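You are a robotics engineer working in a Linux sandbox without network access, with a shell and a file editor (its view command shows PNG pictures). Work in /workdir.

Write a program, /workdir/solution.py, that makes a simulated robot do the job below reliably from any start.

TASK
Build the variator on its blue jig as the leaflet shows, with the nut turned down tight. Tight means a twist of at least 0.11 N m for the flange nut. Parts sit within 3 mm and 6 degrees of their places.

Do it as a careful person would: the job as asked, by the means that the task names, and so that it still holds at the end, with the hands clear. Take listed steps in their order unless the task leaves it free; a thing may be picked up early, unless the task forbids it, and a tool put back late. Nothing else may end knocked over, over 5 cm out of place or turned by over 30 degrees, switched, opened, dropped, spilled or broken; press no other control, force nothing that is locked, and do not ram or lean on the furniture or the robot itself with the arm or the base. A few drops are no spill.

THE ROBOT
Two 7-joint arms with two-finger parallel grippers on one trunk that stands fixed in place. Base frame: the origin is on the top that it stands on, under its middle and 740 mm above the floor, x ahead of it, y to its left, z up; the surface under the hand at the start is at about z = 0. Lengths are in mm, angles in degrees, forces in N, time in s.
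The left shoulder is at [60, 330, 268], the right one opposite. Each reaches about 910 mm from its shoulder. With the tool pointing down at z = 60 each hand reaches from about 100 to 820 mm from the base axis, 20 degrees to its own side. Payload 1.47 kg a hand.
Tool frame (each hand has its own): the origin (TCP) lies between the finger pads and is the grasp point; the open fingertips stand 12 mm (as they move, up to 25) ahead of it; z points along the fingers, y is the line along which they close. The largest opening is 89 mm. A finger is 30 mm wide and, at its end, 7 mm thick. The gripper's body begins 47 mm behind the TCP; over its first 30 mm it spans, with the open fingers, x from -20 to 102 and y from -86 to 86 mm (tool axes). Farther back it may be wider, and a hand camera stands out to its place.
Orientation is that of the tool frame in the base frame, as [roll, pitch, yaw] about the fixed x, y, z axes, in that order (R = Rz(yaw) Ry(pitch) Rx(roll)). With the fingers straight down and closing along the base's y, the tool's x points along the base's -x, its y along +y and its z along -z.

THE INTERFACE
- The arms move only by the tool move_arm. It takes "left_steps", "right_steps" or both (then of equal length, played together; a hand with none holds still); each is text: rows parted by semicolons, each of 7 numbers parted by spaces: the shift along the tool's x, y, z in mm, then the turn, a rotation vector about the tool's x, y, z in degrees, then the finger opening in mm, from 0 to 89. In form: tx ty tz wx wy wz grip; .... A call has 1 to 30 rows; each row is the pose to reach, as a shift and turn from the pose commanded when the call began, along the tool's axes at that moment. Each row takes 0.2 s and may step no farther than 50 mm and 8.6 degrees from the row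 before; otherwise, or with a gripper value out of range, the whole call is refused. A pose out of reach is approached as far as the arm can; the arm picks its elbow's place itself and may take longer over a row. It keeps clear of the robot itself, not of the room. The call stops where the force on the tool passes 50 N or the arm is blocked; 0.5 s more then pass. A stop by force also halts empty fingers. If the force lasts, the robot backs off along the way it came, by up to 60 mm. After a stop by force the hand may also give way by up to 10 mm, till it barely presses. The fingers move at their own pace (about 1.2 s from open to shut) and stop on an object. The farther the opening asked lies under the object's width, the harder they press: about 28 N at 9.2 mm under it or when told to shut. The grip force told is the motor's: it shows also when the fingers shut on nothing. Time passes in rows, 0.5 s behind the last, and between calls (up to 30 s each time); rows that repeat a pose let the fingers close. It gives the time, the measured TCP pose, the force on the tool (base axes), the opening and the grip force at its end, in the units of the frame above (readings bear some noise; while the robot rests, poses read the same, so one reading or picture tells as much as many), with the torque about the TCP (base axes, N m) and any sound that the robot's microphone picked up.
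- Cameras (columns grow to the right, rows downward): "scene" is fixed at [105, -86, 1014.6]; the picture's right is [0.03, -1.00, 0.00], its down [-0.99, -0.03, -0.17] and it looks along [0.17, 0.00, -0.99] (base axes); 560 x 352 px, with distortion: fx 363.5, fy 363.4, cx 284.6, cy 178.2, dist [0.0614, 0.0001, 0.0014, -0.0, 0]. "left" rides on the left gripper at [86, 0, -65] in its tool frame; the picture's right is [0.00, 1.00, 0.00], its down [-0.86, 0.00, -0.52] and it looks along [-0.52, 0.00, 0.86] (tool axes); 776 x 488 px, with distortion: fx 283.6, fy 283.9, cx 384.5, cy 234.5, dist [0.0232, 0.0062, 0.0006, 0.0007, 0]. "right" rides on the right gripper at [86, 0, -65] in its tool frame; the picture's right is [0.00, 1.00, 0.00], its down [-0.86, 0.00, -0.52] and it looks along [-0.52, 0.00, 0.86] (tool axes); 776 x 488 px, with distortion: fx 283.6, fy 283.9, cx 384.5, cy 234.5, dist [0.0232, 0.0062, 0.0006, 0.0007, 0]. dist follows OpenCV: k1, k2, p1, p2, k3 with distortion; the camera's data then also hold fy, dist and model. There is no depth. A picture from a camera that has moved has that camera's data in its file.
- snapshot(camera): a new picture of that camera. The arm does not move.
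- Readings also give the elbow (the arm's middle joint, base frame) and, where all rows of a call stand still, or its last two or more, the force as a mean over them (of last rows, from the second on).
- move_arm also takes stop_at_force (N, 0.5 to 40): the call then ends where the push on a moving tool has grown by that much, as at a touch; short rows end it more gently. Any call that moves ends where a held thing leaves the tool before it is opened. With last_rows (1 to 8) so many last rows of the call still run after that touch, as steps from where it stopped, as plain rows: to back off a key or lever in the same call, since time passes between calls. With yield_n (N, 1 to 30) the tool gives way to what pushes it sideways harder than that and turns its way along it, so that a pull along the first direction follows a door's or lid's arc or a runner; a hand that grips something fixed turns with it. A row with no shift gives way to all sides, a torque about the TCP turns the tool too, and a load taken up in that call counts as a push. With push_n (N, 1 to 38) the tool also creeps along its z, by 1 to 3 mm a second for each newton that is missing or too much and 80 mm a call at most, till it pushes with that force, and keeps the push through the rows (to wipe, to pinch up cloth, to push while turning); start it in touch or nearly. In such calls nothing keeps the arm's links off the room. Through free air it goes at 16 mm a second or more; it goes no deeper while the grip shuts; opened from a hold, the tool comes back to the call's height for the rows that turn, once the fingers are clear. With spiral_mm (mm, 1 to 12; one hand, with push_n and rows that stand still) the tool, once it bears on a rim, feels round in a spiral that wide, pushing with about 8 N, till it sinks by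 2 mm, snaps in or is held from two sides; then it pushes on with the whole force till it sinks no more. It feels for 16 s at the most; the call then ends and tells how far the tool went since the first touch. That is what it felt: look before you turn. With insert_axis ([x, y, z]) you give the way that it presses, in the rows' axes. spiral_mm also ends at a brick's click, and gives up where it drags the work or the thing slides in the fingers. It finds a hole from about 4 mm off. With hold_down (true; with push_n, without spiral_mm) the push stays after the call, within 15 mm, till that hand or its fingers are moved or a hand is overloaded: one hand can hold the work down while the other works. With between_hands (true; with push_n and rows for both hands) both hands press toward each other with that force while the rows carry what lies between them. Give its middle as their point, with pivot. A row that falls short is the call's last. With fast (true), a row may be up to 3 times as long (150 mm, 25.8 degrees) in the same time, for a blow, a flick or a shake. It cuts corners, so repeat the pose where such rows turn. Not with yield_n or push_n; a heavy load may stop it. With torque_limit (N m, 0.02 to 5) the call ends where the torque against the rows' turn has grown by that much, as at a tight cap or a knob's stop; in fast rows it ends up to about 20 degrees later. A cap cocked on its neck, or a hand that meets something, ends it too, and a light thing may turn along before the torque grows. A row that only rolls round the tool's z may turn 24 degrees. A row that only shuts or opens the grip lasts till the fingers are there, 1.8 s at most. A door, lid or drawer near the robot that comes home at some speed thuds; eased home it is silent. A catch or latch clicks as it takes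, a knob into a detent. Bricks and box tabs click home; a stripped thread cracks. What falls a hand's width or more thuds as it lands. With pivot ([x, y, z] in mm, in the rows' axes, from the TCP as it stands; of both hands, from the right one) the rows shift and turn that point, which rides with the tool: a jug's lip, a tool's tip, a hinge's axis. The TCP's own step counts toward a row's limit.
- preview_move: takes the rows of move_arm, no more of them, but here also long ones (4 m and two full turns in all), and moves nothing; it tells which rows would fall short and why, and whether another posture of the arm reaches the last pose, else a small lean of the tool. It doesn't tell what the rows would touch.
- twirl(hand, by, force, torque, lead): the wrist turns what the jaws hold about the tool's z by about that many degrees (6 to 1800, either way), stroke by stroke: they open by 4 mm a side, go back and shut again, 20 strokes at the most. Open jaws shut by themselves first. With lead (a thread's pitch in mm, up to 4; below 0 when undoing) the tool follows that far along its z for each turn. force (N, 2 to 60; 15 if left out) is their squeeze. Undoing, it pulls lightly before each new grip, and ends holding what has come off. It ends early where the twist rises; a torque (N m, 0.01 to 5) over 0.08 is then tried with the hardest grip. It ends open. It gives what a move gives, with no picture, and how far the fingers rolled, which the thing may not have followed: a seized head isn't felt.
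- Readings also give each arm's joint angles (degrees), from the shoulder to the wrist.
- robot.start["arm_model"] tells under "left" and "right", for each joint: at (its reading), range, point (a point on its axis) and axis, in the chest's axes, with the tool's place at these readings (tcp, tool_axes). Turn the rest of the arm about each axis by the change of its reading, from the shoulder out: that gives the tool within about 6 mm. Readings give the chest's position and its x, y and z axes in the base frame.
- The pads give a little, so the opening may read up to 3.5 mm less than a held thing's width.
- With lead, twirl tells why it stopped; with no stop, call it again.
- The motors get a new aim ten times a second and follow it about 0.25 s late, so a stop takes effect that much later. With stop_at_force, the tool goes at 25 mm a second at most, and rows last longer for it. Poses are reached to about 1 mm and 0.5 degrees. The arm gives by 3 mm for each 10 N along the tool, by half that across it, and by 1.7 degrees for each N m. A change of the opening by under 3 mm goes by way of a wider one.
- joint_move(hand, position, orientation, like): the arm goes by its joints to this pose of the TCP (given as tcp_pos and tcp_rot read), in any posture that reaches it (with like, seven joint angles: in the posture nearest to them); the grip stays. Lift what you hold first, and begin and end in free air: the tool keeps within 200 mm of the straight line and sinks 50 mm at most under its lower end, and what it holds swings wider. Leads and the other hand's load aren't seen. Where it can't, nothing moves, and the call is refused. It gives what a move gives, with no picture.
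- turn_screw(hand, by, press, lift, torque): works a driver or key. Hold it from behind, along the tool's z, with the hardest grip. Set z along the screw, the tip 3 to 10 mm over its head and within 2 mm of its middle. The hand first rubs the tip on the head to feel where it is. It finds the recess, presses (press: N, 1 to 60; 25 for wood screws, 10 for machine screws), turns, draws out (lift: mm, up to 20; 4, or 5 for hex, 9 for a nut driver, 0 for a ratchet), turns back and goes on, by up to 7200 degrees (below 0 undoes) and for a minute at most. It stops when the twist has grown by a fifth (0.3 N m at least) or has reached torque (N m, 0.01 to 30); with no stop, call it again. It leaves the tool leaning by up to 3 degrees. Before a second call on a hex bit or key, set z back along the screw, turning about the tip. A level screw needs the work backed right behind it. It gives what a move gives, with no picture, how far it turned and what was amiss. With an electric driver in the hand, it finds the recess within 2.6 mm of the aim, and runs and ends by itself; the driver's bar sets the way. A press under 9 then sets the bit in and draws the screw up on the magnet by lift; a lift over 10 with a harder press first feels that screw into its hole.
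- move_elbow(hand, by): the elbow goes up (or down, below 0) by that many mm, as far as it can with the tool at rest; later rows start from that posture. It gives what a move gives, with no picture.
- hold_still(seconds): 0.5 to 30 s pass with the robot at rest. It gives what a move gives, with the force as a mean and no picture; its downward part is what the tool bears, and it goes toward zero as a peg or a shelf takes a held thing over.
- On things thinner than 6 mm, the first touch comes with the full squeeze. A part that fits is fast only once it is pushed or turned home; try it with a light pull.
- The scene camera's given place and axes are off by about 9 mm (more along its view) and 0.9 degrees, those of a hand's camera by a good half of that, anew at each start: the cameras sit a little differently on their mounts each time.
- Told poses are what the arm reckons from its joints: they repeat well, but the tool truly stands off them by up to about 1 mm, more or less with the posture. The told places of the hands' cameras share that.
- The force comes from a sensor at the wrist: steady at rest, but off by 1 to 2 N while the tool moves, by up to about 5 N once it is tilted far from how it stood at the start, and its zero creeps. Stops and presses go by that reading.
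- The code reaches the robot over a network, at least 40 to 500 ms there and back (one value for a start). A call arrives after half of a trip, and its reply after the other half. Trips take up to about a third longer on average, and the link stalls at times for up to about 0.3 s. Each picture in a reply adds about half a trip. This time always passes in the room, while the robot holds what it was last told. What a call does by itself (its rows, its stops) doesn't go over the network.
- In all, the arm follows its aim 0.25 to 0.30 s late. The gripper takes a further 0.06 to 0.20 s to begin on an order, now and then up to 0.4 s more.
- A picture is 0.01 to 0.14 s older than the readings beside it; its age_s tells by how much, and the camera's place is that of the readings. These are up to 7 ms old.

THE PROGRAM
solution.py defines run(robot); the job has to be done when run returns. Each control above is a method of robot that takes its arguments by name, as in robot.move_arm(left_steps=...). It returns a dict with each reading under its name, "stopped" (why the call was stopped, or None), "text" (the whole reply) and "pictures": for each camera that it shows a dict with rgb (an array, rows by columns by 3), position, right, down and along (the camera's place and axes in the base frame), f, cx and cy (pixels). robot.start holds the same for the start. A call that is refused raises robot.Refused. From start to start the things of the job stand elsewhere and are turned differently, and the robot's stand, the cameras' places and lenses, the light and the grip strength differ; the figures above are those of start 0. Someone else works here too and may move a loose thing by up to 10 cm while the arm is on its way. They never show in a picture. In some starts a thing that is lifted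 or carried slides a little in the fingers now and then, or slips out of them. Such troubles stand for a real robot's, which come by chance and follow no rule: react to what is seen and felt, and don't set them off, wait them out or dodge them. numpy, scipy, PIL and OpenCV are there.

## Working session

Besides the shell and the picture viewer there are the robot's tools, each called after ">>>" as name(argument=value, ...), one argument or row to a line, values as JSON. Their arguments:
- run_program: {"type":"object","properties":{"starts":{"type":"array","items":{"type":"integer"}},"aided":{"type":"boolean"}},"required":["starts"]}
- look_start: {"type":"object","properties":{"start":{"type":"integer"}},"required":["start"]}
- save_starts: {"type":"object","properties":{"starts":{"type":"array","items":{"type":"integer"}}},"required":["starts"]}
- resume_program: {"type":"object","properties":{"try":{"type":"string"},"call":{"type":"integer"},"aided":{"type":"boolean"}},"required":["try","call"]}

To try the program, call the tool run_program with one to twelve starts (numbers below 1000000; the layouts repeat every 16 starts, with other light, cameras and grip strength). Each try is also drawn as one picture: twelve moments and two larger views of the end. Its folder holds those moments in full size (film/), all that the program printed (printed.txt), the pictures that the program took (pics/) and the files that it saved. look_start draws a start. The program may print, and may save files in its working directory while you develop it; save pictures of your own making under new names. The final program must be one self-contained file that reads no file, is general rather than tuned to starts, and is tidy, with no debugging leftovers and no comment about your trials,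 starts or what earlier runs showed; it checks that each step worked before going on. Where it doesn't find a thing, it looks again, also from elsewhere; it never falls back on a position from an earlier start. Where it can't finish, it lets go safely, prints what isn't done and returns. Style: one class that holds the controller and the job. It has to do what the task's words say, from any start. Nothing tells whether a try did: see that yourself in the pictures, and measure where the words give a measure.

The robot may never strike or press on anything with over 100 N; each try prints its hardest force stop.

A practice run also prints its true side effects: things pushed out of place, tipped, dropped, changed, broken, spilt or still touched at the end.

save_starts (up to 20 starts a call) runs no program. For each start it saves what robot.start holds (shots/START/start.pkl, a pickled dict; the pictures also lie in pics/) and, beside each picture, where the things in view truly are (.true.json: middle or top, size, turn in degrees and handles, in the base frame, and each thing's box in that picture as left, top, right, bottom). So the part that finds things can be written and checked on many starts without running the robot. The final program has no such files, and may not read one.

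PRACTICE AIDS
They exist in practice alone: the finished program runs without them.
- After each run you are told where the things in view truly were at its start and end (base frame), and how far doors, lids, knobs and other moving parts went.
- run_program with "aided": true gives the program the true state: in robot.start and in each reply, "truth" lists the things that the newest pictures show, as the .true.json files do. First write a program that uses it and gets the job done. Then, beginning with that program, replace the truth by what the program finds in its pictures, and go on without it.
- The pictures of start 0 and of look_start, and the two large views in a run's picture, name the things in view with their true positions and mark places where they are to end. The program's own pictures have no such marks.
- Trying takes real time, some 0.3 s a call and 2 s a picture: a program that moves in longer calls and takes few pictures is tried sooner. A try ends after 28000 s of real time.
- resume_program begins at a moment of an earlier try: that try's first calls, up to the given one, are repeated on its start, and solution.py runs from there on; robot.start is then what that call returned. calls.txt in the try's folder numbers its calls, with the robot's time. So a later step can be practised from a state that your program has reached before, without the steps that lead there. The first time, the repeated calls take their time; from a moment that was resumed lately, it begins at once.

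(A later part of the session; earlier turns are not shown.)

View /workdir/dev/a.png

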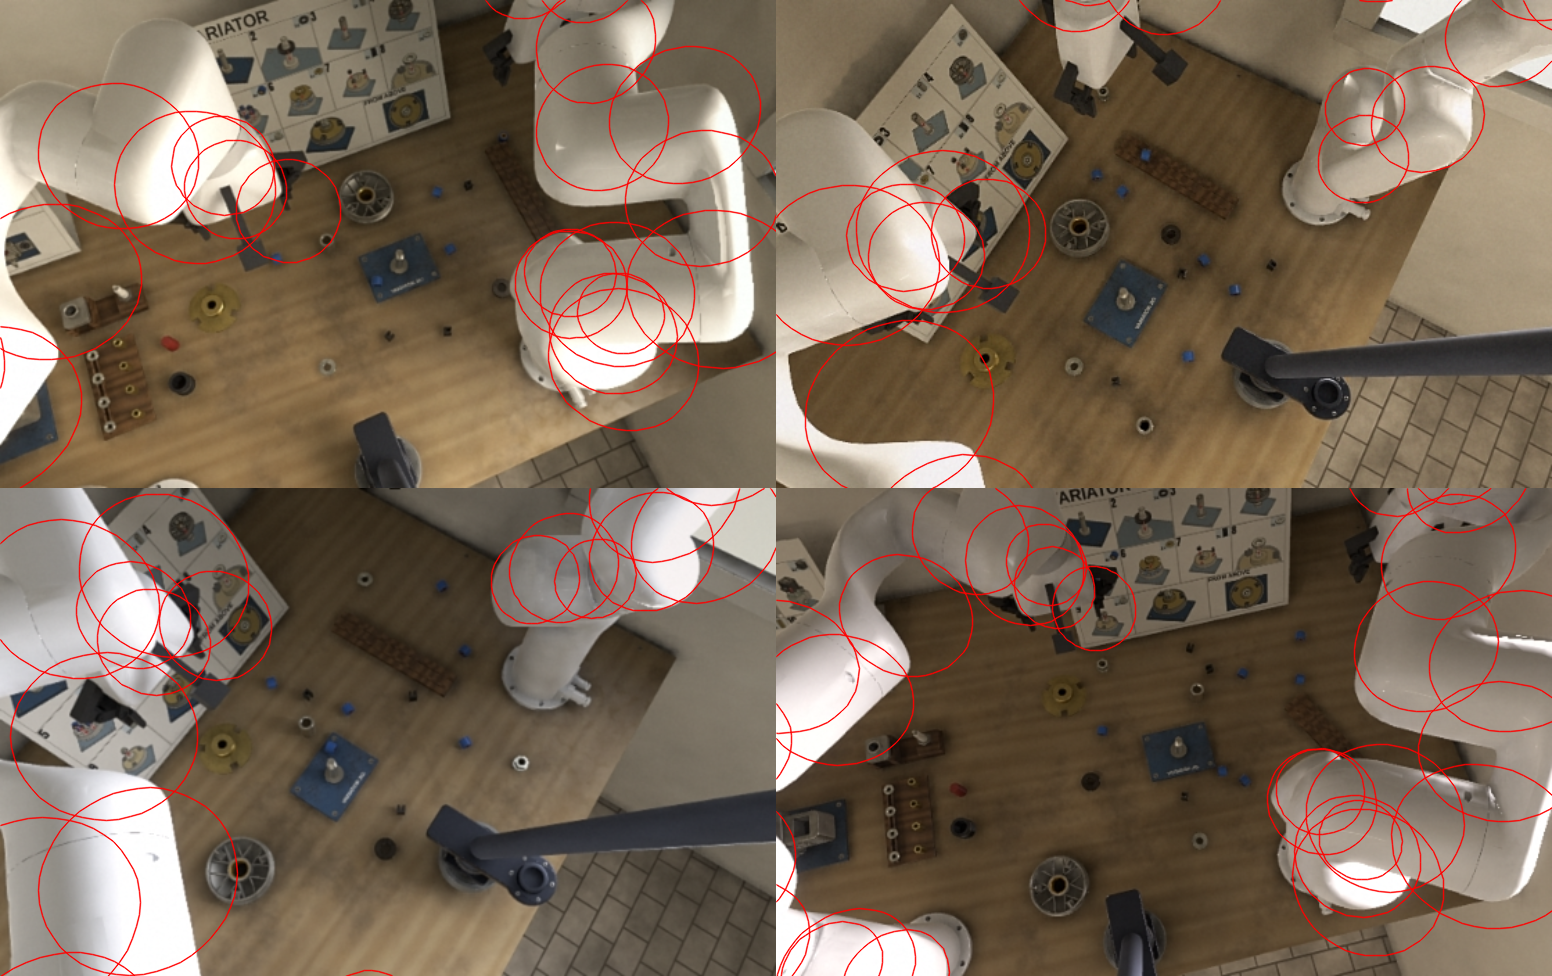

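```bash
cd /workdir/dev; ls; wc -l p*.py; cat p4_arm.py
```

```text
a.png
b.png
ba.py
base.py
c.png
c1.py
cal003.pk
census0.pk
census1.pk
census10.pk
census11.pk
census12.pk
census13.pk
census14.pk
census15.pk
census2.pk
census3.pk
census4.pk
census5.pk
census6.pk
census7.pk
census8.pk
census9.pk
crops.py
det0.pk
det1.pk
dev_tail.py
dry.py
dry.sh
e1.py
e2.py
e3.py
e4.py
e5.py
fake.py
geo.py
jm.py
kin.py
lib.py
m1.py
m2.py
m3.py
m4.py
meas.py
mk.sh
mounts.pk
o0.txt
o1.txt
ov.py
p1_geometry.py
p2_shapes.py
p3_vision.py
p4_arm.py
p5_map.py
p6_grips.py
p7_builder.py
pick.py
prof
scenes0.png
scenes1.png
stats.py
t1.py
t10.py
t11.py
t12.py
t13.py
t14.py
t15.py
t16.py
t17.py
t18.py
t19.py
t2.py
t20.py
t21.py
t3.py
t4.py
t5.py
t6.py
t7.py
t8.py
t9.py
tones.pk
vw.py
x1.py
x2.py
  100 p1_geometry.py
  142 p2_shapes.py
  209 p3_vision.py
   77 p4_arm.py
  210 p5_map.py
  103 p6_grips.py
  666 p7_builder.py
    8 pick.py
 1515 total
# ---------------------------------------------------------------- the arms

def make_arm(start, hand):
    model = start["arm_model"][hand]
    chest = np.array(start["chest position"], float), np.array(start["chest axes"], float).T
    return Record(at=np.array(model["at"]), limits=np.array(model["range"]).T,
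                  points=place_points(chest, np.array(model["point"])), axes=unit(np.array(model["axis"]) @ chest[1].T),
                  tool=compose(chest, (np.array(model["tcp"]), np.array(model["tool_axes"]).T)))


def forward(arm, postures):
    """For each posture: the tool's place and axes, and the joints' points and axes."""
    steps = turn((arm.axes * (postures - arm.at)[..., None]).reshape(-1, 3)).reshape(-1, 7, 3, 3)
    shift, rotation = np.zeros((len(steps), 3)), np.tile(np.eye(3), (len(steps), 1, 1))
    points, axes = [], []
    for k in range(7):
        points.append(rotation @ arm.points[k] + shift)
        axes.append(rotation @ arm.axes[k])
        rotation = rotation @ steps[:, k]
        shift = points[-1] - rotation @ arm.points[k]
    return rotation @ arm.tool[0] + shift, rotation @ arm.tool[1], np.stack(points, 1), np.stack(axes, 1)


def solve(arm, pose, seeds):
    """Postures near the seeds that reach the pose with the third joint kept, and which of them are valid."""
    postures, moving = np.array(seeds, float), [0, 1, 3, 4, 5, 6]
    for _ in range(30):
        tcp, rotation, points, axes = forward(arm, postures)
        error = np.c_[pose[0] - tcp, 5 * turn_vector(pose[1] @ rotation.transpose(0, 2, 1))]
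        if length(error).max() < 0.1:
            break
        columns = np.dstack([np.radians(np.cross(axes, tcp[:, None] - points)), 5 * axes])[:, moving]
        normal = columns @ columns.transpose(0, 2, 1) + 0.01 * np.eye(6)
        step = np.linalg.solve(normal, columns @ error[..., None])[..., 0]
        postures[:, moving] += step * np.minimum(1, 25 / (abs(step).max(1, keepdims=True) + 1e-9))
    postures = wrap(postures - arm.limits.mean(0)) + arm.limits.mean(0)
    inside = ((postures > arm.limits[0] + 3) & (postures < arm.limits[1] - 3)).all(1)
    return postures, inside & (length(error) < 0.5)


def seed_postures(arm, pose):
    reach = bearing(pose[0] - 230 * pose[1][:, 2] - arm.points[0]) * np.sign(arm.axes[0, 2])
    twist = wrap(bearing(pose[1][:, 1]) - 90 - 180) * np.sign(arm.axes[0, 2])
    return np.array([[reach - 0.8 * swing, 10, swing, 130, roll, 50, wrap(reach - twist)]
                     for swing in (0, 20, -20, 40, -40, 65, -65, 90) for roll in (0, 80, -80)])


def hand_spheres(opening):
    """Spheres (x, y, z, radius) in the tool's frame that fill the gripper and its camera."""
    tip, half = tip_depth(opening), opening / 2
    finger = [(x, half + 3.5, tip - back, 3.5) for x in (-12, -4, 4, 12) for back in (3.5, 11, 19, 27, 35)]
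    finger += [(x, half + 8.5, tip - back, 4.5) for x in (-4, 4) for back in (13.5, 22)]
    finger += [(0, half + 10, tip - 36, 11), (0, half + 14, tip - 54, 19), (0, half / 2 + 42, -68, 22)]
    body = [(0, 0, -72, 25), (0, 28, -72, 25), (44, 0, -72, 24), (84, 7, -69, 23), (55, 0, -100, 32),
            (0, 14, -112, 42), (0, 0, -150, 47)]
    return np.array([(x, side * y, z, r) for x, y, z, r in finger + body for side in (1, -1) if y or side > 0])


def link_spheres(arm, postures):
    """Spheres round the links for each posture: five for the upper arm, then those from the elbow on."""
    _, _, points, axes = forward(arm, postures)
    shoulder, upper, elbow, wrist, flange = (points[:, k] for k in (1, 2, 3, 4, 6))
    side = np.sign(arm.axes[0, 2])  # the arms are mirror images
    links = ((shoulder, upper, axes[:, 1], ((0, 0, 50), (0, 78, 56), (0.35, 68, 60), (0.7, 10, 56), (1, 0, 56))),
             (elbow, wrist, axes[:, 3], ((0, 0, 58), (0, -70, 60), (0.22, -70, 55), (0.45, -66, 58), (0.45, 0, 56),
                                         (0.72, 0, 54))),
             (wrist, flange - axes[:, 6] * 97, axes[:, 5], ((0, 0, 52), (0, 62, 54), (1, 62, 54), (1, 0, 52))),
             (flange - axes[:, 6] * 45, flange, axes[:, 5], ((0, 0, 48),)))
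    return np.stack([np.c_[start + along * (end - start) + side * aside * axis, np.full(len(start), radius)]
                     for start, end, axis, spheres in links for along, aside, radius in spheres], 1)


def placed_spheres(tool, opening):
    spheres = hand_spheres(opening)
    return np.c_[place_points(tool, spheres[:, :3]), spheres[:, 3]]
```

```bash
cd /workdir/dev; cat p7_builder.py
```

```text
# ---------------------------------------------------------------- the controller and the job

PARKING = {"left": (np.array([330.0, 400, 330]), downward(180)), "right": (np.array([400.0, -340, 380]), downward(180))}
LOOKOUTS = {"right": ((330, -390, 90), (430, -220, 180), (330, -150, 90), (170, -170, -10)),  # x, y, heading
            "left": ((330, 220, -90), (430, 100, 180), (330, 20, -90), (170, 120, 10))}
CAMERA = np.array([86.0, 0, -65])
SELF_MARGIN = 30  # the robot keeps its hands this far from its own columns


class Builder:
    def __init__(self, robot):
        self.robot, self.reading = robot, robot.start
        self.arms = {hand: make_arm(robot.start, hand) for hand in HANDS}
        self.aim = {hand: self.tool(hand) for hand in HANDS}
        self.opening = {hand: 89.0 for hand in HANDS}
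        self.mounts = {}
        self.parked = set()
        self.room = Record(wall=-490.0, jamb=120.0, leaflet=(485.0, -1000.0, 1000.0), battens=[])
        self.loose, self.fitted, self.held = [], [], None
        self.failed, self.phantoms, self.spots = [], [], []
        self.rest = {hand: solve(arm, PARKING[hand], seed_postures(arm, PARKING[hand])[:1])[0][0]
                     for hand, arm in self.arms.items()}

    # ------------------------------------------------------------ readings

    def tool(self, hand):
        axes = Rotation.from_euler("xyz", self.reading[hand + "_tcp_rot"], degrees=True).as_matrix()
        return np.array(self.reading[hand + "_tcp_pos"], float), axes

    def joints(self, hand):
        return np.array(self.reading[hand + "_joint angles"], float)

    def width(self, hand):
        return self.reading[hand + "_grip_width"]

    def look(self, hand):
        picture = self.robot.snapshot(camera=hand)["pictures"][hand]
        view = make_view(picture, hand, self.tool(hand), self.width(hand))
        view.camera = remounted(view, self.mounts.get(hand, np.zeros(6)))
        return view

    def known(self, but=None):
        return [thing for thing in self.fitted + self.room.battens + self.loose if thing is not but]

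    def last_fitted(self, kind):
        return [thing for thing in self.fitted if thing.kind == kind][-1]

    # ------------------------------------------------------------ clearance

    def room_gap(self, spheres):
        """How far spheres stay from the wall, the leaflet, the window's jamb and sill, and the camera post."""
        points = spheres[..., :3]
        x, y, z = np.moveaxis(points, -1, 0)
        front, right, left = self.room.leaflet
        leaflet = np.maximum.reduce([(front - x) * 0.866 + z * 0.5, right - y, y - left, z - 270])
        jamb, out = x - self.room.jamb, y - self.room.wall - 38
        gaps = [y - self.room.wall - np.clip(z - 60, 0, 12), leaflet - 3,
                rounded_gap(np.stack([abs(jamb) - 33, out, 205 - z], -1)),
                rounded_gap(np.stack([jamb, out, abs(z - 238) - 33], -1)),
                block_gap(points, block((0, 0), 115, 55)), block_gap(points, block((-30, 0), 1200, 25))]
        return (np.minimum.reduce(gaps) - spheres[..., 3]).min(-1)

    def things_gap(self, spheres, but=None):
        bodies = [body for thing in self.known(but) for body in blocks_of(thing.kind, thing.pose)]
        return np.min([(block_gap(spheres[..., :3], body) - spheres[..., 3]).min(-1) for body in bodies], 0)

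    def arm_gap(self, hand, postures, opening, floor, posture):
        """For each posture, how far the arm stays from the room, a level floor and the other arm in its posture."""
        arm, other = self.arms[hand], HANDS[hand == "right"]
        tcp, axes, _, _ = forward(arm, postures)
        own = hand_spheres(opening)
        if self.held and self.held.hand == hand:
            outline = place_points(self.held.hold, np.vstack([SHAPES[self.held.kind].edges[::8, :3], np.zeros(3)]))
            own = np.vstack([own, np.c_[outline, np.zeros(len(outline))]])
        own = np.dstack([own[:, :3] @ axes.transpose(0, 2, 1) + tcp[:, None], np.tile(own[:, 3], (len(tcp), 1))])
        spheres = np.hstack([link_spheres(arm, postures), own])
        tcp, axes, _, _ = forward(self.arms[other], posture[None])
        idle = np.vstack([link_spheres(self.arms[other], posture[None])[0], placed_spheres((tcp[0], axes[0]), 89)])
        large, idle = spheres[:, spheres[0, :, 3] > 10], idle[idle[:, 3] > 10]
        between = length(large[:, :, None, :3] - idle[:, :3]) - large[:, :, None, 3] - idle[:, 3]
        columns = [block_gap(spheres[:, 5:, :3], block(a.points[0], 320, 50)) - spheres[:, 5:, 3]
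                   for a in self.arms.values()]
        return np.minimum.reduce([self.room_gap(spheres), between.min((1, 2)) - 22, np.min(columns, (0, 2)),
                                  (spheres[..., 2] - spheres[..., 3]).min(1) - floor])

    def postures(self, hand, poses, opening):
        """The postures for the first pose from which the others are in clear reach: (cost, posture), best first."""
        arm = self.arms[hand]
        starts, valid = solve(arm, poses[0], seed_postures(arm, poses[0]))
        starts = starts[valid][np.unique(np.round(starts[valid] / 5), axis=0, return_index=True)[1]]
        costs, postures = 0.15 * abs(starts[:, 2]), starts
        for pose in poses:
            if len(starts):
                reached, valid = solve(arm, pose, postures)
                gaps = self.arm_gap(hand, reached, opening, -100, self.rest[HANDS[hand == "right"]])
                valid &= (gaps > 0) & (abs(reached - postures).max(1) < 50)
                slack = np.minimum(reached - arm.limits[0], arm.limits[1] - reached)
                costs = costs + (np.maximum(0, 25 - gaps) + 0.3 * np.maximum(0, 25 - slack).sum(1)) / len(poses)
                starts, postures, costs = starts[valid], reached[valid], costs[valid]
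        costs = costs + 0.04 * abs(starts[:, 6]) + 0.03 * abs(starts[:, 4])
        return sorted(zip(costs, starts), key=first)

    def route(self, hand, goal):
        """Postures that lead clear of everything to the goal; none if there is no way."""
        now, arm = self.joints(hand), self.arms[hand]

        def gap(postures):
            return self.arm_gap(hand, postures, self.width(hand), CARRY_HEIGHT - 10, self.joints(HANDS[hand == "right"]))

        def is_free(a, b):
            return gap(np.linspace(a, b, 5 + int(abs(a - b).max() / 6))).min() >= least

        def pieces(a, b):
            """The robot keeps a leaning tool's lean while it turns, so such a way is given in short pieces."""
            lean = np.degrees(np.arccos(np.clip(-forward(arm, np.array([a, b]))[1][:, 2, 2], -1, 1))).max()
            return list(np.linspace(a, b, 2 + int(abs(a - b)[6] * lean / 1800))[1:])

        least = min(0, gap(np.array([now, goal])).min() - 2)
        if is_free(now, goal):
            return pieces(now, goal)
        random = np.random.default_rng(0)
        scatter = random.normal(size=(400, 7)) * random.random((400, 1)) * [30, 25, 40, 25, 15, 15, 10]
        stops = np.clip(now + random.random((400, 7)) * (goal - now) + scatter, arm.limits[0] + 5, arm.limits[1] - 5)
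        for stop in sorted(stops[gap(stops) >= least], key=lambda stop: length(stop - now) + length(stop - goal)):
            if is_free(now, stop) and is_free(stop, goal):
                return pieces(now, stop) + pieces(stop, goal)
        return []

    # ------------------------------------------------------------ motion

    def swing(self, hand, posture, pose=None):
        """Moves the joints to a posture, and the tool to its exact pose if one is given; tells whether they got there."""
        pose = pose or [values[0] for values in forward(self.arms[hand], posture[None])[:2]]
        try:
            self.reading = self.robot.joint_move(
                hand=hand, position=pose[0].tolist(), like=posture.tolist(),
                orientation=Rotation.from_matrix(pose[1]).as_euler("xyz", degrees=True).tolist())
        except self.robot.Refused:
            self.note("REFUSED", hand, posture, pose[0])  # DEV
            return False
        self.note("JM" if self.reading["stopped"] else "jm", hand, posture, self.joints(hand), self.reading["stopped"])  # DEV
        self.parked.discard(hand)
        arrived = length(self.tool(hand)[0] - pose[0]) < 3
        self.aim[hand] = tuple(pose) if arrived else self.tool(hand)
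        return arrived

    def travel(self, hand, pose, onward=()):
        """Goes through free air to a pose, in a posture that also reaches the onward poses."""
        now = self.joints(hand)
        options = self.postures(hand, [pose, *onward], self.opening[hand])
        for _, goal in sorted(options, key=lambda option: option[0] + 0.03 * abs(option[1] - now).sum())[:5]:
            stops = self.route(hand, goal)
            if stops and all(self.swing(hand, stop) for stop in stops[:-1]) and self.swing(hand, goal, pose):
                return True
            if "blocked" in (self.reading["stopped"] or ""):
                self.swing(hand, self.joints(hand) + 0.3 * (now - self.joints(hand)))
        self.note("no way", hand, pose[0], len(options))  # DEV
        return False

    def move(self, hand, pose=None, opening=None, step=30, **options):
        """Moves the tool in a straight line and tells whether it got there."""
        start, pose = self.aim[hand], pose or self.aim[hand]
        self.opening[hand] = float(np.clip(self.opening[hand] if opening is None else opening, 0, 89))
        shift, axes = compose(invert(start), pose)
        change = np.r_[shift, turn_vector(axes)]
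        count = int(np.clip(np.ceil(max(length(shift) / step, length(change[3:]) / 8)), 1, 30))
        rows = [" ".join(f"{value:.3f}" for value in [*change * (k + 1) / count, self.opening[hand]]) for k in range(count)]
        self.reading = self.robot.move_arm(**{hand + "_steps": "; ".join(rows)}, **options)
        stopped, tool = self.reading["stopped"], self.tool(hand)
        if stopped and "stop_at_force" in options:
            way = pose[0] - start[0]
            share = np.clip((tool[0] - start[0]) @ way / (way @ way + 1e-9), 0, 1)
            pose = start[0] + share * way, start[1] @ turn(share * change[3:])
        self.aim[hand] = tool if "push_n" in options or length(tool[0] - pose[0]) > 3 else pose
        self.note("mv", hand, pose[0], tool[0] - pose[0], np.array(self.reading[hand + "_wrist_force"]), self.width(hand), stopped)  # DEV
        return not stopped and length(tool[0] - pose[0]) < 3

    def lift(self, hand):
        """Raises the hand to the carrying height, gently and straight up at first."""
        high = hovering(self.aim[hand], 0, self.held)
        if high[0][2] - self.aim[hand][0][2] > 30:
            self.move(hand, raised(aloof(self.aim[hand]), 20), step=8)
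        self.move(hand, high, step=20)

    def park(self, hand):
        if hand not in self.parked and self.travel(hand, PARKING[hand]):
            self.parked.add(hand)
            self.rest[hand] = self.joints(hand)
        return hand in self.parked

    # ------------------------------------------------------------ looking about

    def look_about(self, hand):
        self.park(HANDS[hand == "right"])
        views = []
        for x, y, heading in LOOKOUTS[hand]:
            axes = downward(heading, -15)
            if self.travel(hand, (np.array([x, y, 300]) - axes @ CAMERA, axes)):
                views.append(self.look(hand))
        return views

    def calibrate(self, hand, views):
        """Finds the jig and, from three more pictures of it, how the hand's camera sits."""
        for plate in blue_plates(views):
            own = [view for view in views if view.hand == hand]
            reach = bearing(plate[0] - self.arms[hand].points[0])
            for angle in (60, 180, 300):
                if self.travel(hand, (at_height(plate[0], 135), downward(reach + angle))):
                    views.append(self.look(hand))
                    own.append(views[-1])
            found = fit_mount(own, plate)
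            if found:
                self.mounts[hand] = found[0]
                self.fitted = [Record(kind="jig", pose=found[1])]
                for view in own:
                    view.camera = remounted(view, found[0])
                return
        raise RuntimeError("the jig is not found")

    def survey(self):
        if not self.park("left"):
            self.park("right")
        views = []
        for hand in HANDS:
            views += self.look_about(hand)
            self.calibrate(hand, views)
        self.room = read_room(views, self.room, self.fitted[0].pose[0])
        for kind in ("pulley", "ramp", "washer", "spacer", "bush", "nut", "roller", "guide"):
            self.loose += find_parts(views, self.room, kind, STEPS.count(kind), self.known())

    def look_down_at(self, spot):
        """Two pictures of a spot, from above and from the side."""
        views = []
        for hand in sorted(HANDS, key=lambda hand: hand in self.parked):
            reach = bearing(spot - self.arms[hand].points[0])
            self.park(HANDS[hand == "right"])
            for angle, back, lean in ((180, 20, -15), (90, 90, -15), (270, 90, -15), (180, 120, 0), (0, 90, -15),
                                      (215, 210, 15), (145, 210, 15), (180, 240, 20), (45, 210, 15), (315, 210, 15)):
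                axes = downward(reach + angle, lean)
                eye = at_height(spot, 240) - spin(reach + angle)[:, 0] * back
                if len(views) < 2 and self.travel(hand, (eye - axes @ CAMERA, axes)):
                    views.append(self.look(hand))
            if len(views) == 2:
                break
        return views

    def seek(self, kind, near=None, views=()):
        """Looks for a part that is not where it was: in the given views, round a spot, then all over the table."""
        def found(views, area):
            if not views:
                return False
            known = self.known() + [part for part in self.phantoms if part.kind == kind]
            parts = (find_parts(views, self.room, kind, 1, known, area)
                     or find_parts(views, self.room, kind, 1, known, area, tumbled=True))
            self.note("SEEK", kind, len(views), *[x for p in parts for x in (middle(kind, p.pose), p.pose[1][:, 2], p.merit)])  # DEV
            self.loose += parts
            return bool(parts)

        if near is not None and (found(views, (near, 120)) or found(self.look_down_at(near), (near, 200))):
            return True
        return found([view for hand in HANDS for view in self.look_about(hand)], None)

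    # ------------------------------------------------------------ planning

    def plan(self, parts, goals):
        """The best part, hand and grip with which one of the goals for that grip can be reached, or None."""
        options = []
        for part in parts:
            for grip in grips(part.kind, part.pose):
                grip.goals = goals(grip)
                if not grip.goals:
                    continue
< truncated lines 273-379 >
...art]
        self.phantoms.append(part)

    def follow(self, plan):
        """Lets the planned grip follow the part's newly measured pose."""
        old, kind = plan.grip, plan.part.kind
        plan.grip = min((grip for grip in grips(kind, plan.part.pose) if grip.direct == old.direct), default=old,
                        key=lambda grip: length(turn_vector(grip.tool[1].T @ old.tool[1]))
                        + length(middle(kind, grip.hold) - middle(kind, old.hold)))

    def approach(self, plan):
        """Brings the open fingers round a part, looking twice on the way."""
        hand, part, views = plan.hand, plan.part, []
        self.move(hand, opening=opening_for(plan.grip))
        if not self.hover(hand, plan.grip.tool):
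            self.failed.append((hand, plan.grip.tool))
            return False
        for span in (7, 2):
            views.append(self.look(hand))
            if not self.sight(views, part, span):
                self.lift(hand)
                self.forget(part)
                self.seek(part.kind, part.pose[0], views[-1:])
                return False
            self.follow(plan)
            tool = plan.grip.tool
            clear = blocks_of(part.kind, part.pose)[0].top - fingertips(tool, 17)[:, 2].min()
            if len(views) == 1:
                self.move(hand, hovering(tool))
            self.move(hand, raised(aloof(tool), clear + 28), stop_at_force=6)
        if self.move(hand, aloof(tool), stop_at_force=4) and apart(aloof(tool)[0], tool[0]):
            self.move(hand, tool, step=3, stop_at_force=4)
        if length(self.tool(hand)[0] - tool[0]) > 2.2:
            self.note("BLOCKED", self.tool(hand)[0] - tool[0])  # DEV
            self.failed.append((hand, tool))
            self.lift(hand)
            return False
        return True

    def take(self, plan):
        hand, part = plan.hand, plan.part
        if not self.approach(plan):
            return False
        grip = plan.grip
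        self.move(hand, opening=grip.width - 12)
        tool = self.tool(hand)
        centre = place_points(invert(tool), middle(part.kind, part.pose)) * [1, 0, 1]
        self.held = Record(kind=part.kind, hand=hand, width=grip.width, direct=grip.direct, origin=grip.tool,
                           hold=centred(part.kind, centre, grip.hold[1]))
        if not self.is_holding():
            self.note("MISSED", self.width(hand))  # DEV
            self.failed.append((hand, grip.tool))
            self.let_go()
            return False
        self.loose = [other for other in self.loose if other is not part]
        self.lift(hand)
        return True

    def is_holding(self):
        return abs(self.width(self.held.hand) - self.held.width) < 3

    def let_go(self, by=8):
        hand, width = self.held.hand, self.held.width
        self.held = None
        self.move(hand, opening=max(width, self.width(hand)) + by)
        self.lift(hand)

    def recover(self):
        """Finds the part that has left the fingers."""
        kind, near = self.held.kind, 0.6 * self.held.origin[0] + 0.4 * self.tool(self.held.hand)[0]
        self.note("LOST", kind, near, self.width(self.held.hand))  # DEV
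        self.let_go()
        self.phantoms = []
        self.seek(kind, near)

    def carry(self, goals):
        """Brings the held part over the best of the goals for its grip; gives that goal, or None."""
        hand = self.held.hand
        for _, goal in self.reachable(hand, self.held, goals(self.held), 6):
            if not self.is_holding():
                return None
            if self.hover(hand, goal.tool, self.held):
                return goal if self.is_holding() else None
        return None

    def set_down(self):
        """Sets the held part on a free spot of the table, or else where it was taken."""
        held = self.held
        self.spots = self.free_spots()
        goal = self.carry(self.table_goals)
        tool = goal.tool if goal else held.origin
        if not goal and self.is_holding() and not self.hover(held.hand, tool, held):
            tool = at_height(self.aim[held.hand][0], tool[0][2]), self.aim[held.hand][1]
        if self.is_holding():
            self.move(held.hand, hovering(tool, 0, held))
            self.move(held.hand, raised(tool, 12), stop_at_force=6)
            self.move(held.hand, raised(tool, -2), stop_at_force=3)
        if not self.is_holding():
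            return self.recover()
        pose = compose(self.tool(held.hand), held.hold)
        self.let_go()
        self.loose.append(Record(kind=held.kind, pose=at_rest(held.kind, pose) if goal else pose))

    def shift(self, parts):
        """Moves one of the parts to a free spot; tells whether there was a way to try."""
        if not parts:
            return False
        self.spots = self.free_spots()
        plan = self.plan(parts, self.table_goals)
        if plan and self.take(plan):
            self.set_down()
        return plan is not None

    # ------------------------------------------------------------ fitting

    def measure_hold(self, view):
        """Finds how the held part now sits between the fingers."""
        held, axes = self.held, view.tool[1]
        centre, pose = place_points(view.tool, middle(held.kind, held.hold)), compose(view.tool, held.hold)
        across = unit(np.cross(axes[:, 1], centre - view.camera[0]))
        steps = np.array([(a, b) for a in np.arange(-6, 6.1, 0.4) for b in (-0.8, -0.4, 0, 0.4, 0.8)])
        shifts = steps @ [across, axes[:, 1]]
        shift = shifts[np.argmax(score([view], held.kind, pose, shifts) - 0.01 * abs(steps[:, 0]))]
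        slid = length(shift) > 1.5
        pose = refine([view], held.kind, (pose[0] + shift, pose[1]), [1.5, 0.4, 1.5 if slid else 0.3, 0, 3 * slid, 1],
                      frame=axes, reaches=(2, 1.5))
        merit = score([view], held.kind, pose)[0]
        self.note("hold", middle(held.kind, compose(invert(view.tool), pose)) - middle(held.kind, held.hold), turn_vector(axes.T @ pose[1] @ held.hold[1].T), merit, show=(view, [(held.kind, pose)], ()))  # DEV
        held.hold = compose(invert(view.tool), pose)
        return merit > 0.3

    def measure_fitted(self, view, part):
        """Measures a fitted part anew: it has play on the shaft and turns freely."""
        kind, others = part.kind, [(thing.kind, thing.pose) for thing in self.fitted if thing is not part]
        if self.held:
            others.append((self.held.kind, compose(view.tool, self.held.hold)))
        _, (place, axes) = search([view], kind, [part.pose], 2.5, others)
        pose = max(((place, spin(angle) @ axes) for angle in np.arange(-12, 12.1, 0.75)),
                   key=lambda pose: score([view], kind, pose, others=others)[0])
        before = part.pose  # DEV
        part.pose = refine([view], kind, pose, [1, 1, 0.5, 0, 0, 1], others, (2, 1.5))
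        self.note("base", part.kind, part.pose[0], part.pose[0] - before[0], bearing(part.pose[1][:, 0]), score([view], part.kind, part.pose, others=others)[0], show=(view, [(part.kind, part.pose)], others))  # DEV

    def line_up(self, goal):
        """Measures the held part and its seat in one picture; gives the tool's poses on the way in, if it is held well."""
        held, view = self.held, self.look(self.held.hand)
        if not self.measure_hold(view):
            return []
        hold = held.hold
        if held.kind == "nut" and (apart(middle("nut", hold), UP) > 2 or abs(hold[1][2, 2]) < np.cos(np.radians(3))):
            return []
        if held.kind == "roller":
            hold = ROLLER_HOLD[0] + LEFT * middle("roller", hold)[1], ROLLER_HOLD[1]
        self.measure_fitted(view, goal.base)
        seat = compose(goal.base.pose, goal.place)
        stages = [raised(seat, RELEASE.get(held.kind, 0))]
        if held.kind == "guide":
            ramp = self.last_fitted("ramp")
            self.measure_fitted(view, ramp)
            notch = min((compose(ramp.pose, place)[0] for place in seats("guide")[1]), key=lambda p: apart(p, seat[0]))
            self.note("notch", (notch - seat[0]) @ seat[1])  # DEV
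            aside = seat[1][:, 1] * ((notch - seat[0]) @ seat[1][:, 1])
            rib, notch = (0, 1) if length(aside) > 1 else (0.5, 0.5)
            stages = [(seat[0] + rib * aside + 11 * UP, seat[1]), (seat[0] + notch * aside, seat[1])]
        return [compose(stage, invert(hold)) for stage in stages]

    def press_in(self, tool, firmly):
        """Lowers the held part to a pose, feeling for the way if it lands on an edge; tells whether it got there."""
        hand, kind = self.held.hand, self.held.kind
        on_shaft, allowed = kind not in ("roller", "guide"), 1.5 if kind in ("roller", "nut") else 2.5
        for x, y in [(0, 0)] + ([] if on_shaft else [(0, 0.6), (0, -0.6), (-0.7, 0), (0.7, 0), (0, 1.2), (0, -1.2)]):
            aim = tool[0] + tool[1] @ [x, y, 0], tool[1]
            self.move(hand, (at_height(aim[0], self.aim[hand][0][2] + 3 * bool(x or y)), aim[1]))
            self.move(hand, raised(aim, -3 * firmly), stop_at_force=8 if on_shaft else 5)
            short = self.tool(hand)[0][2] - tool[0][2]
            self.note("short", kind, x, y, short)  # DEV
            if short < allowed or not self.is_holding():
                break
        if on_shaft and short >= allowed and self.is_holding():
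            self.move(hand, push_n=8, spiral_mm=3, insert_axis=(tool[1].T @ -UP).tolist())
            short = self.tool(hand)[0][2] - tool[0][2]
            self.note("SPIRAL", kind, short)  # DEV
        return short < allowed and self.is_holding()

    def tighten(self, hand):
        """Turns the nut down until the twist reaches the asked torque twice running; tells whether it is down and tight."""
        bottom, firm = self.tool(hand)[0][2] - RELEASE["nut"], 0
        for _ in range(7):
            self.reading = self.robot.twirl(hand=hand, by=1800, lead=1.25, torque=0.22)
            self.aim[hand] = self.tool(hand)
            self.note("twirl", self.tool(hand)[0], self.tool(hand)[0][2] - bottom, self.reading["fingers rolled"], self.reading["stopped"])  # DEV
            firm = firm + 1 if "torque" in (self.reading["stopped"] or "") else 0
            if firm == 2 or self.tool(hand)[0][2] < bottom - 4:
                break
        return firm == 2 and self.tool(hand)[0][2] < bottom + 2.5

    def is_seated(self, hand, kind, goal):
        """Looks whether a part sits on its seat, and notes it as fitted if so."""
        self.move(hand, hovering(self.aim[hand], 50 * (kind != "roller")), opening=70)
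        view, others = self.look(hand), [(thing.kind, thing.pose) for thing in self.fitted]
        if goal.base.kind == "pulley":
            self.measure_fitted(view, goal.base)
        seat = compose(goal.base.pose, goal.place)
        angles = range(0, 60, 10) if kind == "nut" else (0, -4, 4) if SHAPES[kind].period else (0,)
        merit, pose = search([view], kind, [centred(kind, middle(kind, seat), spin(a) @ seat[1]) for a in angles], 2, others)
        self.note("seated", kind, middle(kind, pose), middle(kind, pose) - middle(kind, seat), bearing(pose[1][:, 0]), merit, show=(view, [(kind, pose)], others))  # DEV
        if merit > LEAST_MERIT[SHAPES[kind].tone] and apart(middle(kind, pose), middle(kind, seat)) < 3:
            self.fitted.append(Record(kind=kind, pose=pose))
            return True
        return False

    def insert(self):
        """Brings the held part to a seat and tells whether it sits there."""
        hand, kind = self.held.hand, self.held.kind
        for _ in range(3):
            goal = self.carry(self.seat_goals)
            stages = goal and self.line_up(goal)
            if not stages:
                break
            if all(self.press_in(tool, tool is stages[-1] and kind != "roller") for tool in stages):
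                firm = kind != "nut" or self.tighten(hand)
                self.let_go(3 if kind == "roller" else 6)
                if not firm:
                    raise RuntimeError("the nut does not turn down tight")
                if self.is_seated(hand, kind, goal):
                    return True
                self.note("NOT SEATED", kind)  # DEV
                self.seek(kind, goal.tool[0])
                return False
            self.note("JAM", kind)  # DEV
            self.lift(hand)
        self.set_down() if self.is_holding() else self.recover()
        return False

    # ------------------------------------------------------------ the job

    def in_the_way(self, kind):
        """The loose parts that lie where the pulley will be, or on a part of this kind."""
        jig, wanted = self.fitted[0].pose[0], [part for part in self.loose if part.kind == kind]
        early = STEPS.index(kind) <= STEPS.index("pulley")
        return [part for part in self.loose if part.kind != kind and (
            (early and part.kind != "pulley" and apart(middle(part.kind, part.pose), jig) < 62 + SHAPES[part.kind].radius)
            or any(side_gap(middle(part.kind, part.pose), blocks_of(kind, other.pose)[0]) < 2 for other in wanted))]

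    def beside(self, parts):
        """The other loose parts that lie near these."""
        return [other for other in self.loose if other.kind != parts[0].kind
                and any(apart(other.pose[0], part.pose[0]) < 45 + SHAPES[other.kind].radius for part in parts)]

    def fit(self, kind):
        """Fits one part of a kind, clearing the way for it or turning it first where that is needed."""
        self.failed, self.phantoms = [], []
        for _ in range(16):
            parts = [part for part in self.loose if part.kind == kind]
            if not parts:
                if not self.seek(kind):
                    if not self.phantoms:
                        raise RuntimeError(f"no {kind} is found")
                    self.failed, self.phantoms = [], []
            elif not self.shift(self.in_the_way(kind)):
                plan = self.plan(parts, self.seat_goals)
                if plan:
                    if self.take(plan) and self.insert():
                        return
                elif not (self.shift(parts) or self.shift(self.beside(parts))):
                    self.note("OUT OF REACH", kind)  # DEV
                    for part in parts:
                        self.forget(part)
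        raise RuntimeError(f"the {kind} does not get to its place")

    def build(self):
        try:
            self.survey()
            for kind in STEPS[len(self.fitted) - 1:]:
                self.checkpoint()  # DEV
                self.fit(kind)
            self.checkpoint()  # DEV
            print("The variator is built and its nut is tight.")
        except (RuntimeError, self.robot.Refused) as error:
            print(f"Stopped: {error}. Not done: {', '.join(STEPS[len(self.fitted[1:]):])}.")
            if self.held:
                self.set_down()
        for hand in HANDS:
            self.park(hand)


def run(robot):
    Builder(robot).build()
```

```bash
cd /workdir/dev; sed -n 268,382p p7_builder.py
```

```text
        for part in parts:
            for grip in grips(part.kind, part.pose):
                grip.goals = goals(grip)
                if not grip.goals:
                    continue
                spheres = placed_spheres(grip.tool, opening_for(grip))
                column = min((side_gap(spheres[:, :3], foot) - spheres[:, 3]).min() for foot in FEET[:2])
                gap = min(self.things_gap(spheres, part), self.room_gap(spheres), column - SELF_MARGIN)
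                for hand in HANDS:
                    if gap > 0.3 and not any(other == hand and is_alike(tool, grip.tool) for other, tool in self.failed):
                        far = max(0, apart(grip.tool[0], self.arms[hand].points[0]) - 450) / 25
                        cost = grip.cost + 3 * max(0, 8 - gap) + far + 4 * (hand in self.parked)
                        options.append((cost + grip.goals[0].cost, hand, grip, part))
        best, feasible = None, 0
        for cost, hand, grip, part in sorted(options, key=first):
            if best and (cost > best.cost or feasible > 12):
                break
            taking = self.postures(hand, [hovering(grip.tool), grip.tool], opening_for(grip))
            putting = self.reachable(hand, grip, grip.goals) if taking else []
            if putting:
                feasible += 1
                cost += taking[0][0] + putting[0][0] - grip.goals[0].cost
                if not best or cost < best.cost:
                    best = Record(cost=cost, hand=hand, grip=grip, part=part)
        if best:  # DEV
            self.note("PLAN", best.part.kind, goals.__name__, best.hand, best.cost, best.grip.tool[0], bearing(-best.grip.tool[1][:, 0]), np.degrees(np.arcsin(-best.grip.tool[1][2, 0])))  # DEV
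        return best

    def reachable(self, hand, grip, goals, enough=3):
        """The first few goals that the hand reaches with a part in this grip: (cost, goal), best first."""
        found = []
        for goal in goals[:16]:
            if len(found) < enough and (goal.base or self.things_gap(placed_spheres(goal.tool, opening_for(grip))) > 8):
                postures = self.postures(hand, [hovering(goal.tool, 0, grip), goal.tool], opening_for(grip))
                found += [(goal.cost + cost, goal) for cost, _ in postures[:1]]
        return sorted(found, key=first)

    def free_seats(self, kind):
        base, places = seats(kind)
        base, taken = self.last_fitted(base), [middle(kind, thing.pose) for thing in self.fitted if thing.kind == kind]
        return base, [place for place in places
                      if all(apart(centre, middle(kind, compose(base.pose, place))) > 12 for centre in taken)]

    def seat_goals(self, grip):
        """The tool poses that bring a part in this grip to a free seat."""
        if not grip.direct:
            return []
        base, places = self.free_seats(grip.kind)
        goals = []
        for place in places:
            tool = compose(raised(compose(base.pose, place), RELEASE.get(grip.kind, 0)), invert(grip.hold))
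            goals.append(Record(tool=tool, base=base, place=place, cost=abs(wrap(bearing(tool[1][:, 0]))) / 60))
        return sorted(goals, key=lambda goal: goal.cost)

    def free_spots(self):
        """Some places on bare wood, in easy reach and well away from everything."""
        points = map_points(0, 10).reshape(-1, 3)
        jig = self.fitted[0].pose[0]
        points = points[(apart(points, jig) > 130) & (apart(points, jig) < 260) & (points[:, 0] > 200)]
        bodies = [body for thing in self.known() for body in blocks_of(thing.kind, thing.pose)]
        room = np.min([side_gap(points, body) for body in bodies] + [map_value(self.room.bare, points)], 0)
        worth = np.minimum(room, 70) - apart(points, at_height((320, jig[1] / 2), 0)) / 10
        spots = []
        for point in points[np.argsort(-worth)]:
            if len(spots) < 3 and all(apart(point, spot) > 70 for spot in spots):
                spots.append(point)
        return spots

    def table_goals(self, grip):
        """The tool poses that set a part in this grip down on a free spot, the right way up if it can be turned so."""
        stances = []
        for lean in (0, 10, -15, 20, -25, 30, -30, -45, -60, -70):
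            tool = np.zeros(3), downward(0, lean)
            pose = compose(tool, grip.hold)
            low = min(underside(grip.kind, pose), fingertips(tool, grip.width)[:, 2].min() - 1)
            drop, tilt = underside(grip.kind, pose) - low, tilt_of(grip.kind, pose[1])
            if drop < 7 and tilt < (22 if grip.kind == "roller" else 8):
                stances.append((2 * drop + tilt / 2 + abs(lean) / 10, at_height(-middle(grip.kind, pose), -low), tool[1]))
        if not stances:
            return []
        cost, offset, axes = min(stances, key=lambda stance: stance[0])
        return [Record(tool=(spot + spin(heading) @ offset, spin(heading) @ axes), base=None, cost=cost + rank + k)
                for k, heading in enumerate((180, 225, 135, 270, 90)) for rank, spot in enumerate(self.spots)]

    # ------------------------------------------------------------ taking and setting down

    def hover(self, hand, tool, grip=None):
        """Goes to where the camera looks down on a pose that the tool is to reach next."""
        self.park(HANDS[hand == "right"])
        onward = [hovering(tool, 0, grip), tool]
        leads = (60, 30, 0) if abs(tool[1][2, 2]) > 0.95 else (0,)
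        return any(self.travel(hand, hovering(tool, ahead, grip), onward) for ahead in leads)

    def sight(self, views, part, span):
        """Measures a loose part anew and tells whether it is there."""
        kind, others = part.kind, neighbours(self.known(part), part.pose[0])
        turns = SHAPES[kind].period > 0 or abs(part.pose[1][2, 2]) < 0.9
        poses = [centred(kind, middle(kind, part.pose), spin(angle) @ part.pose[1]) for angle in (0, -10, 10)[:1 + 2 * turns]]
        _, pose = search(views, kind, poses, span, others)
        level = underside(kind, pose) < 2 or side_gap(pose[0], blocks_of("jig", self.fitted[0].pose)[0]) < 0
        rise = 0 if len(views) == 1 else 0.2 if level else 1.5
        pose = refine(views, kind, pose, [1, 1, rise, 0, 0, 3 * turns], others)
        merit = score(views, kind, pose, others=others)[0]
        self.note("sight", kind, middle(kind, pose), bearing(pose[1][:, 0]), merit, show=(views[-1], [(kind, pose)], others))  # DEV
        if not is_plausible(views, kind, pose, merit - 0.08 * (len(views) > 1)):
            return False
        part.pose = pose
        return True

    def forget(self, part):
        """Drops a part from the list of loose ones, so that the next search passes over its place."""
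        self.loose = [other for other in self.loose if other is not part]
        self.phantoms.append(part)

    def follow(self, plan):
```

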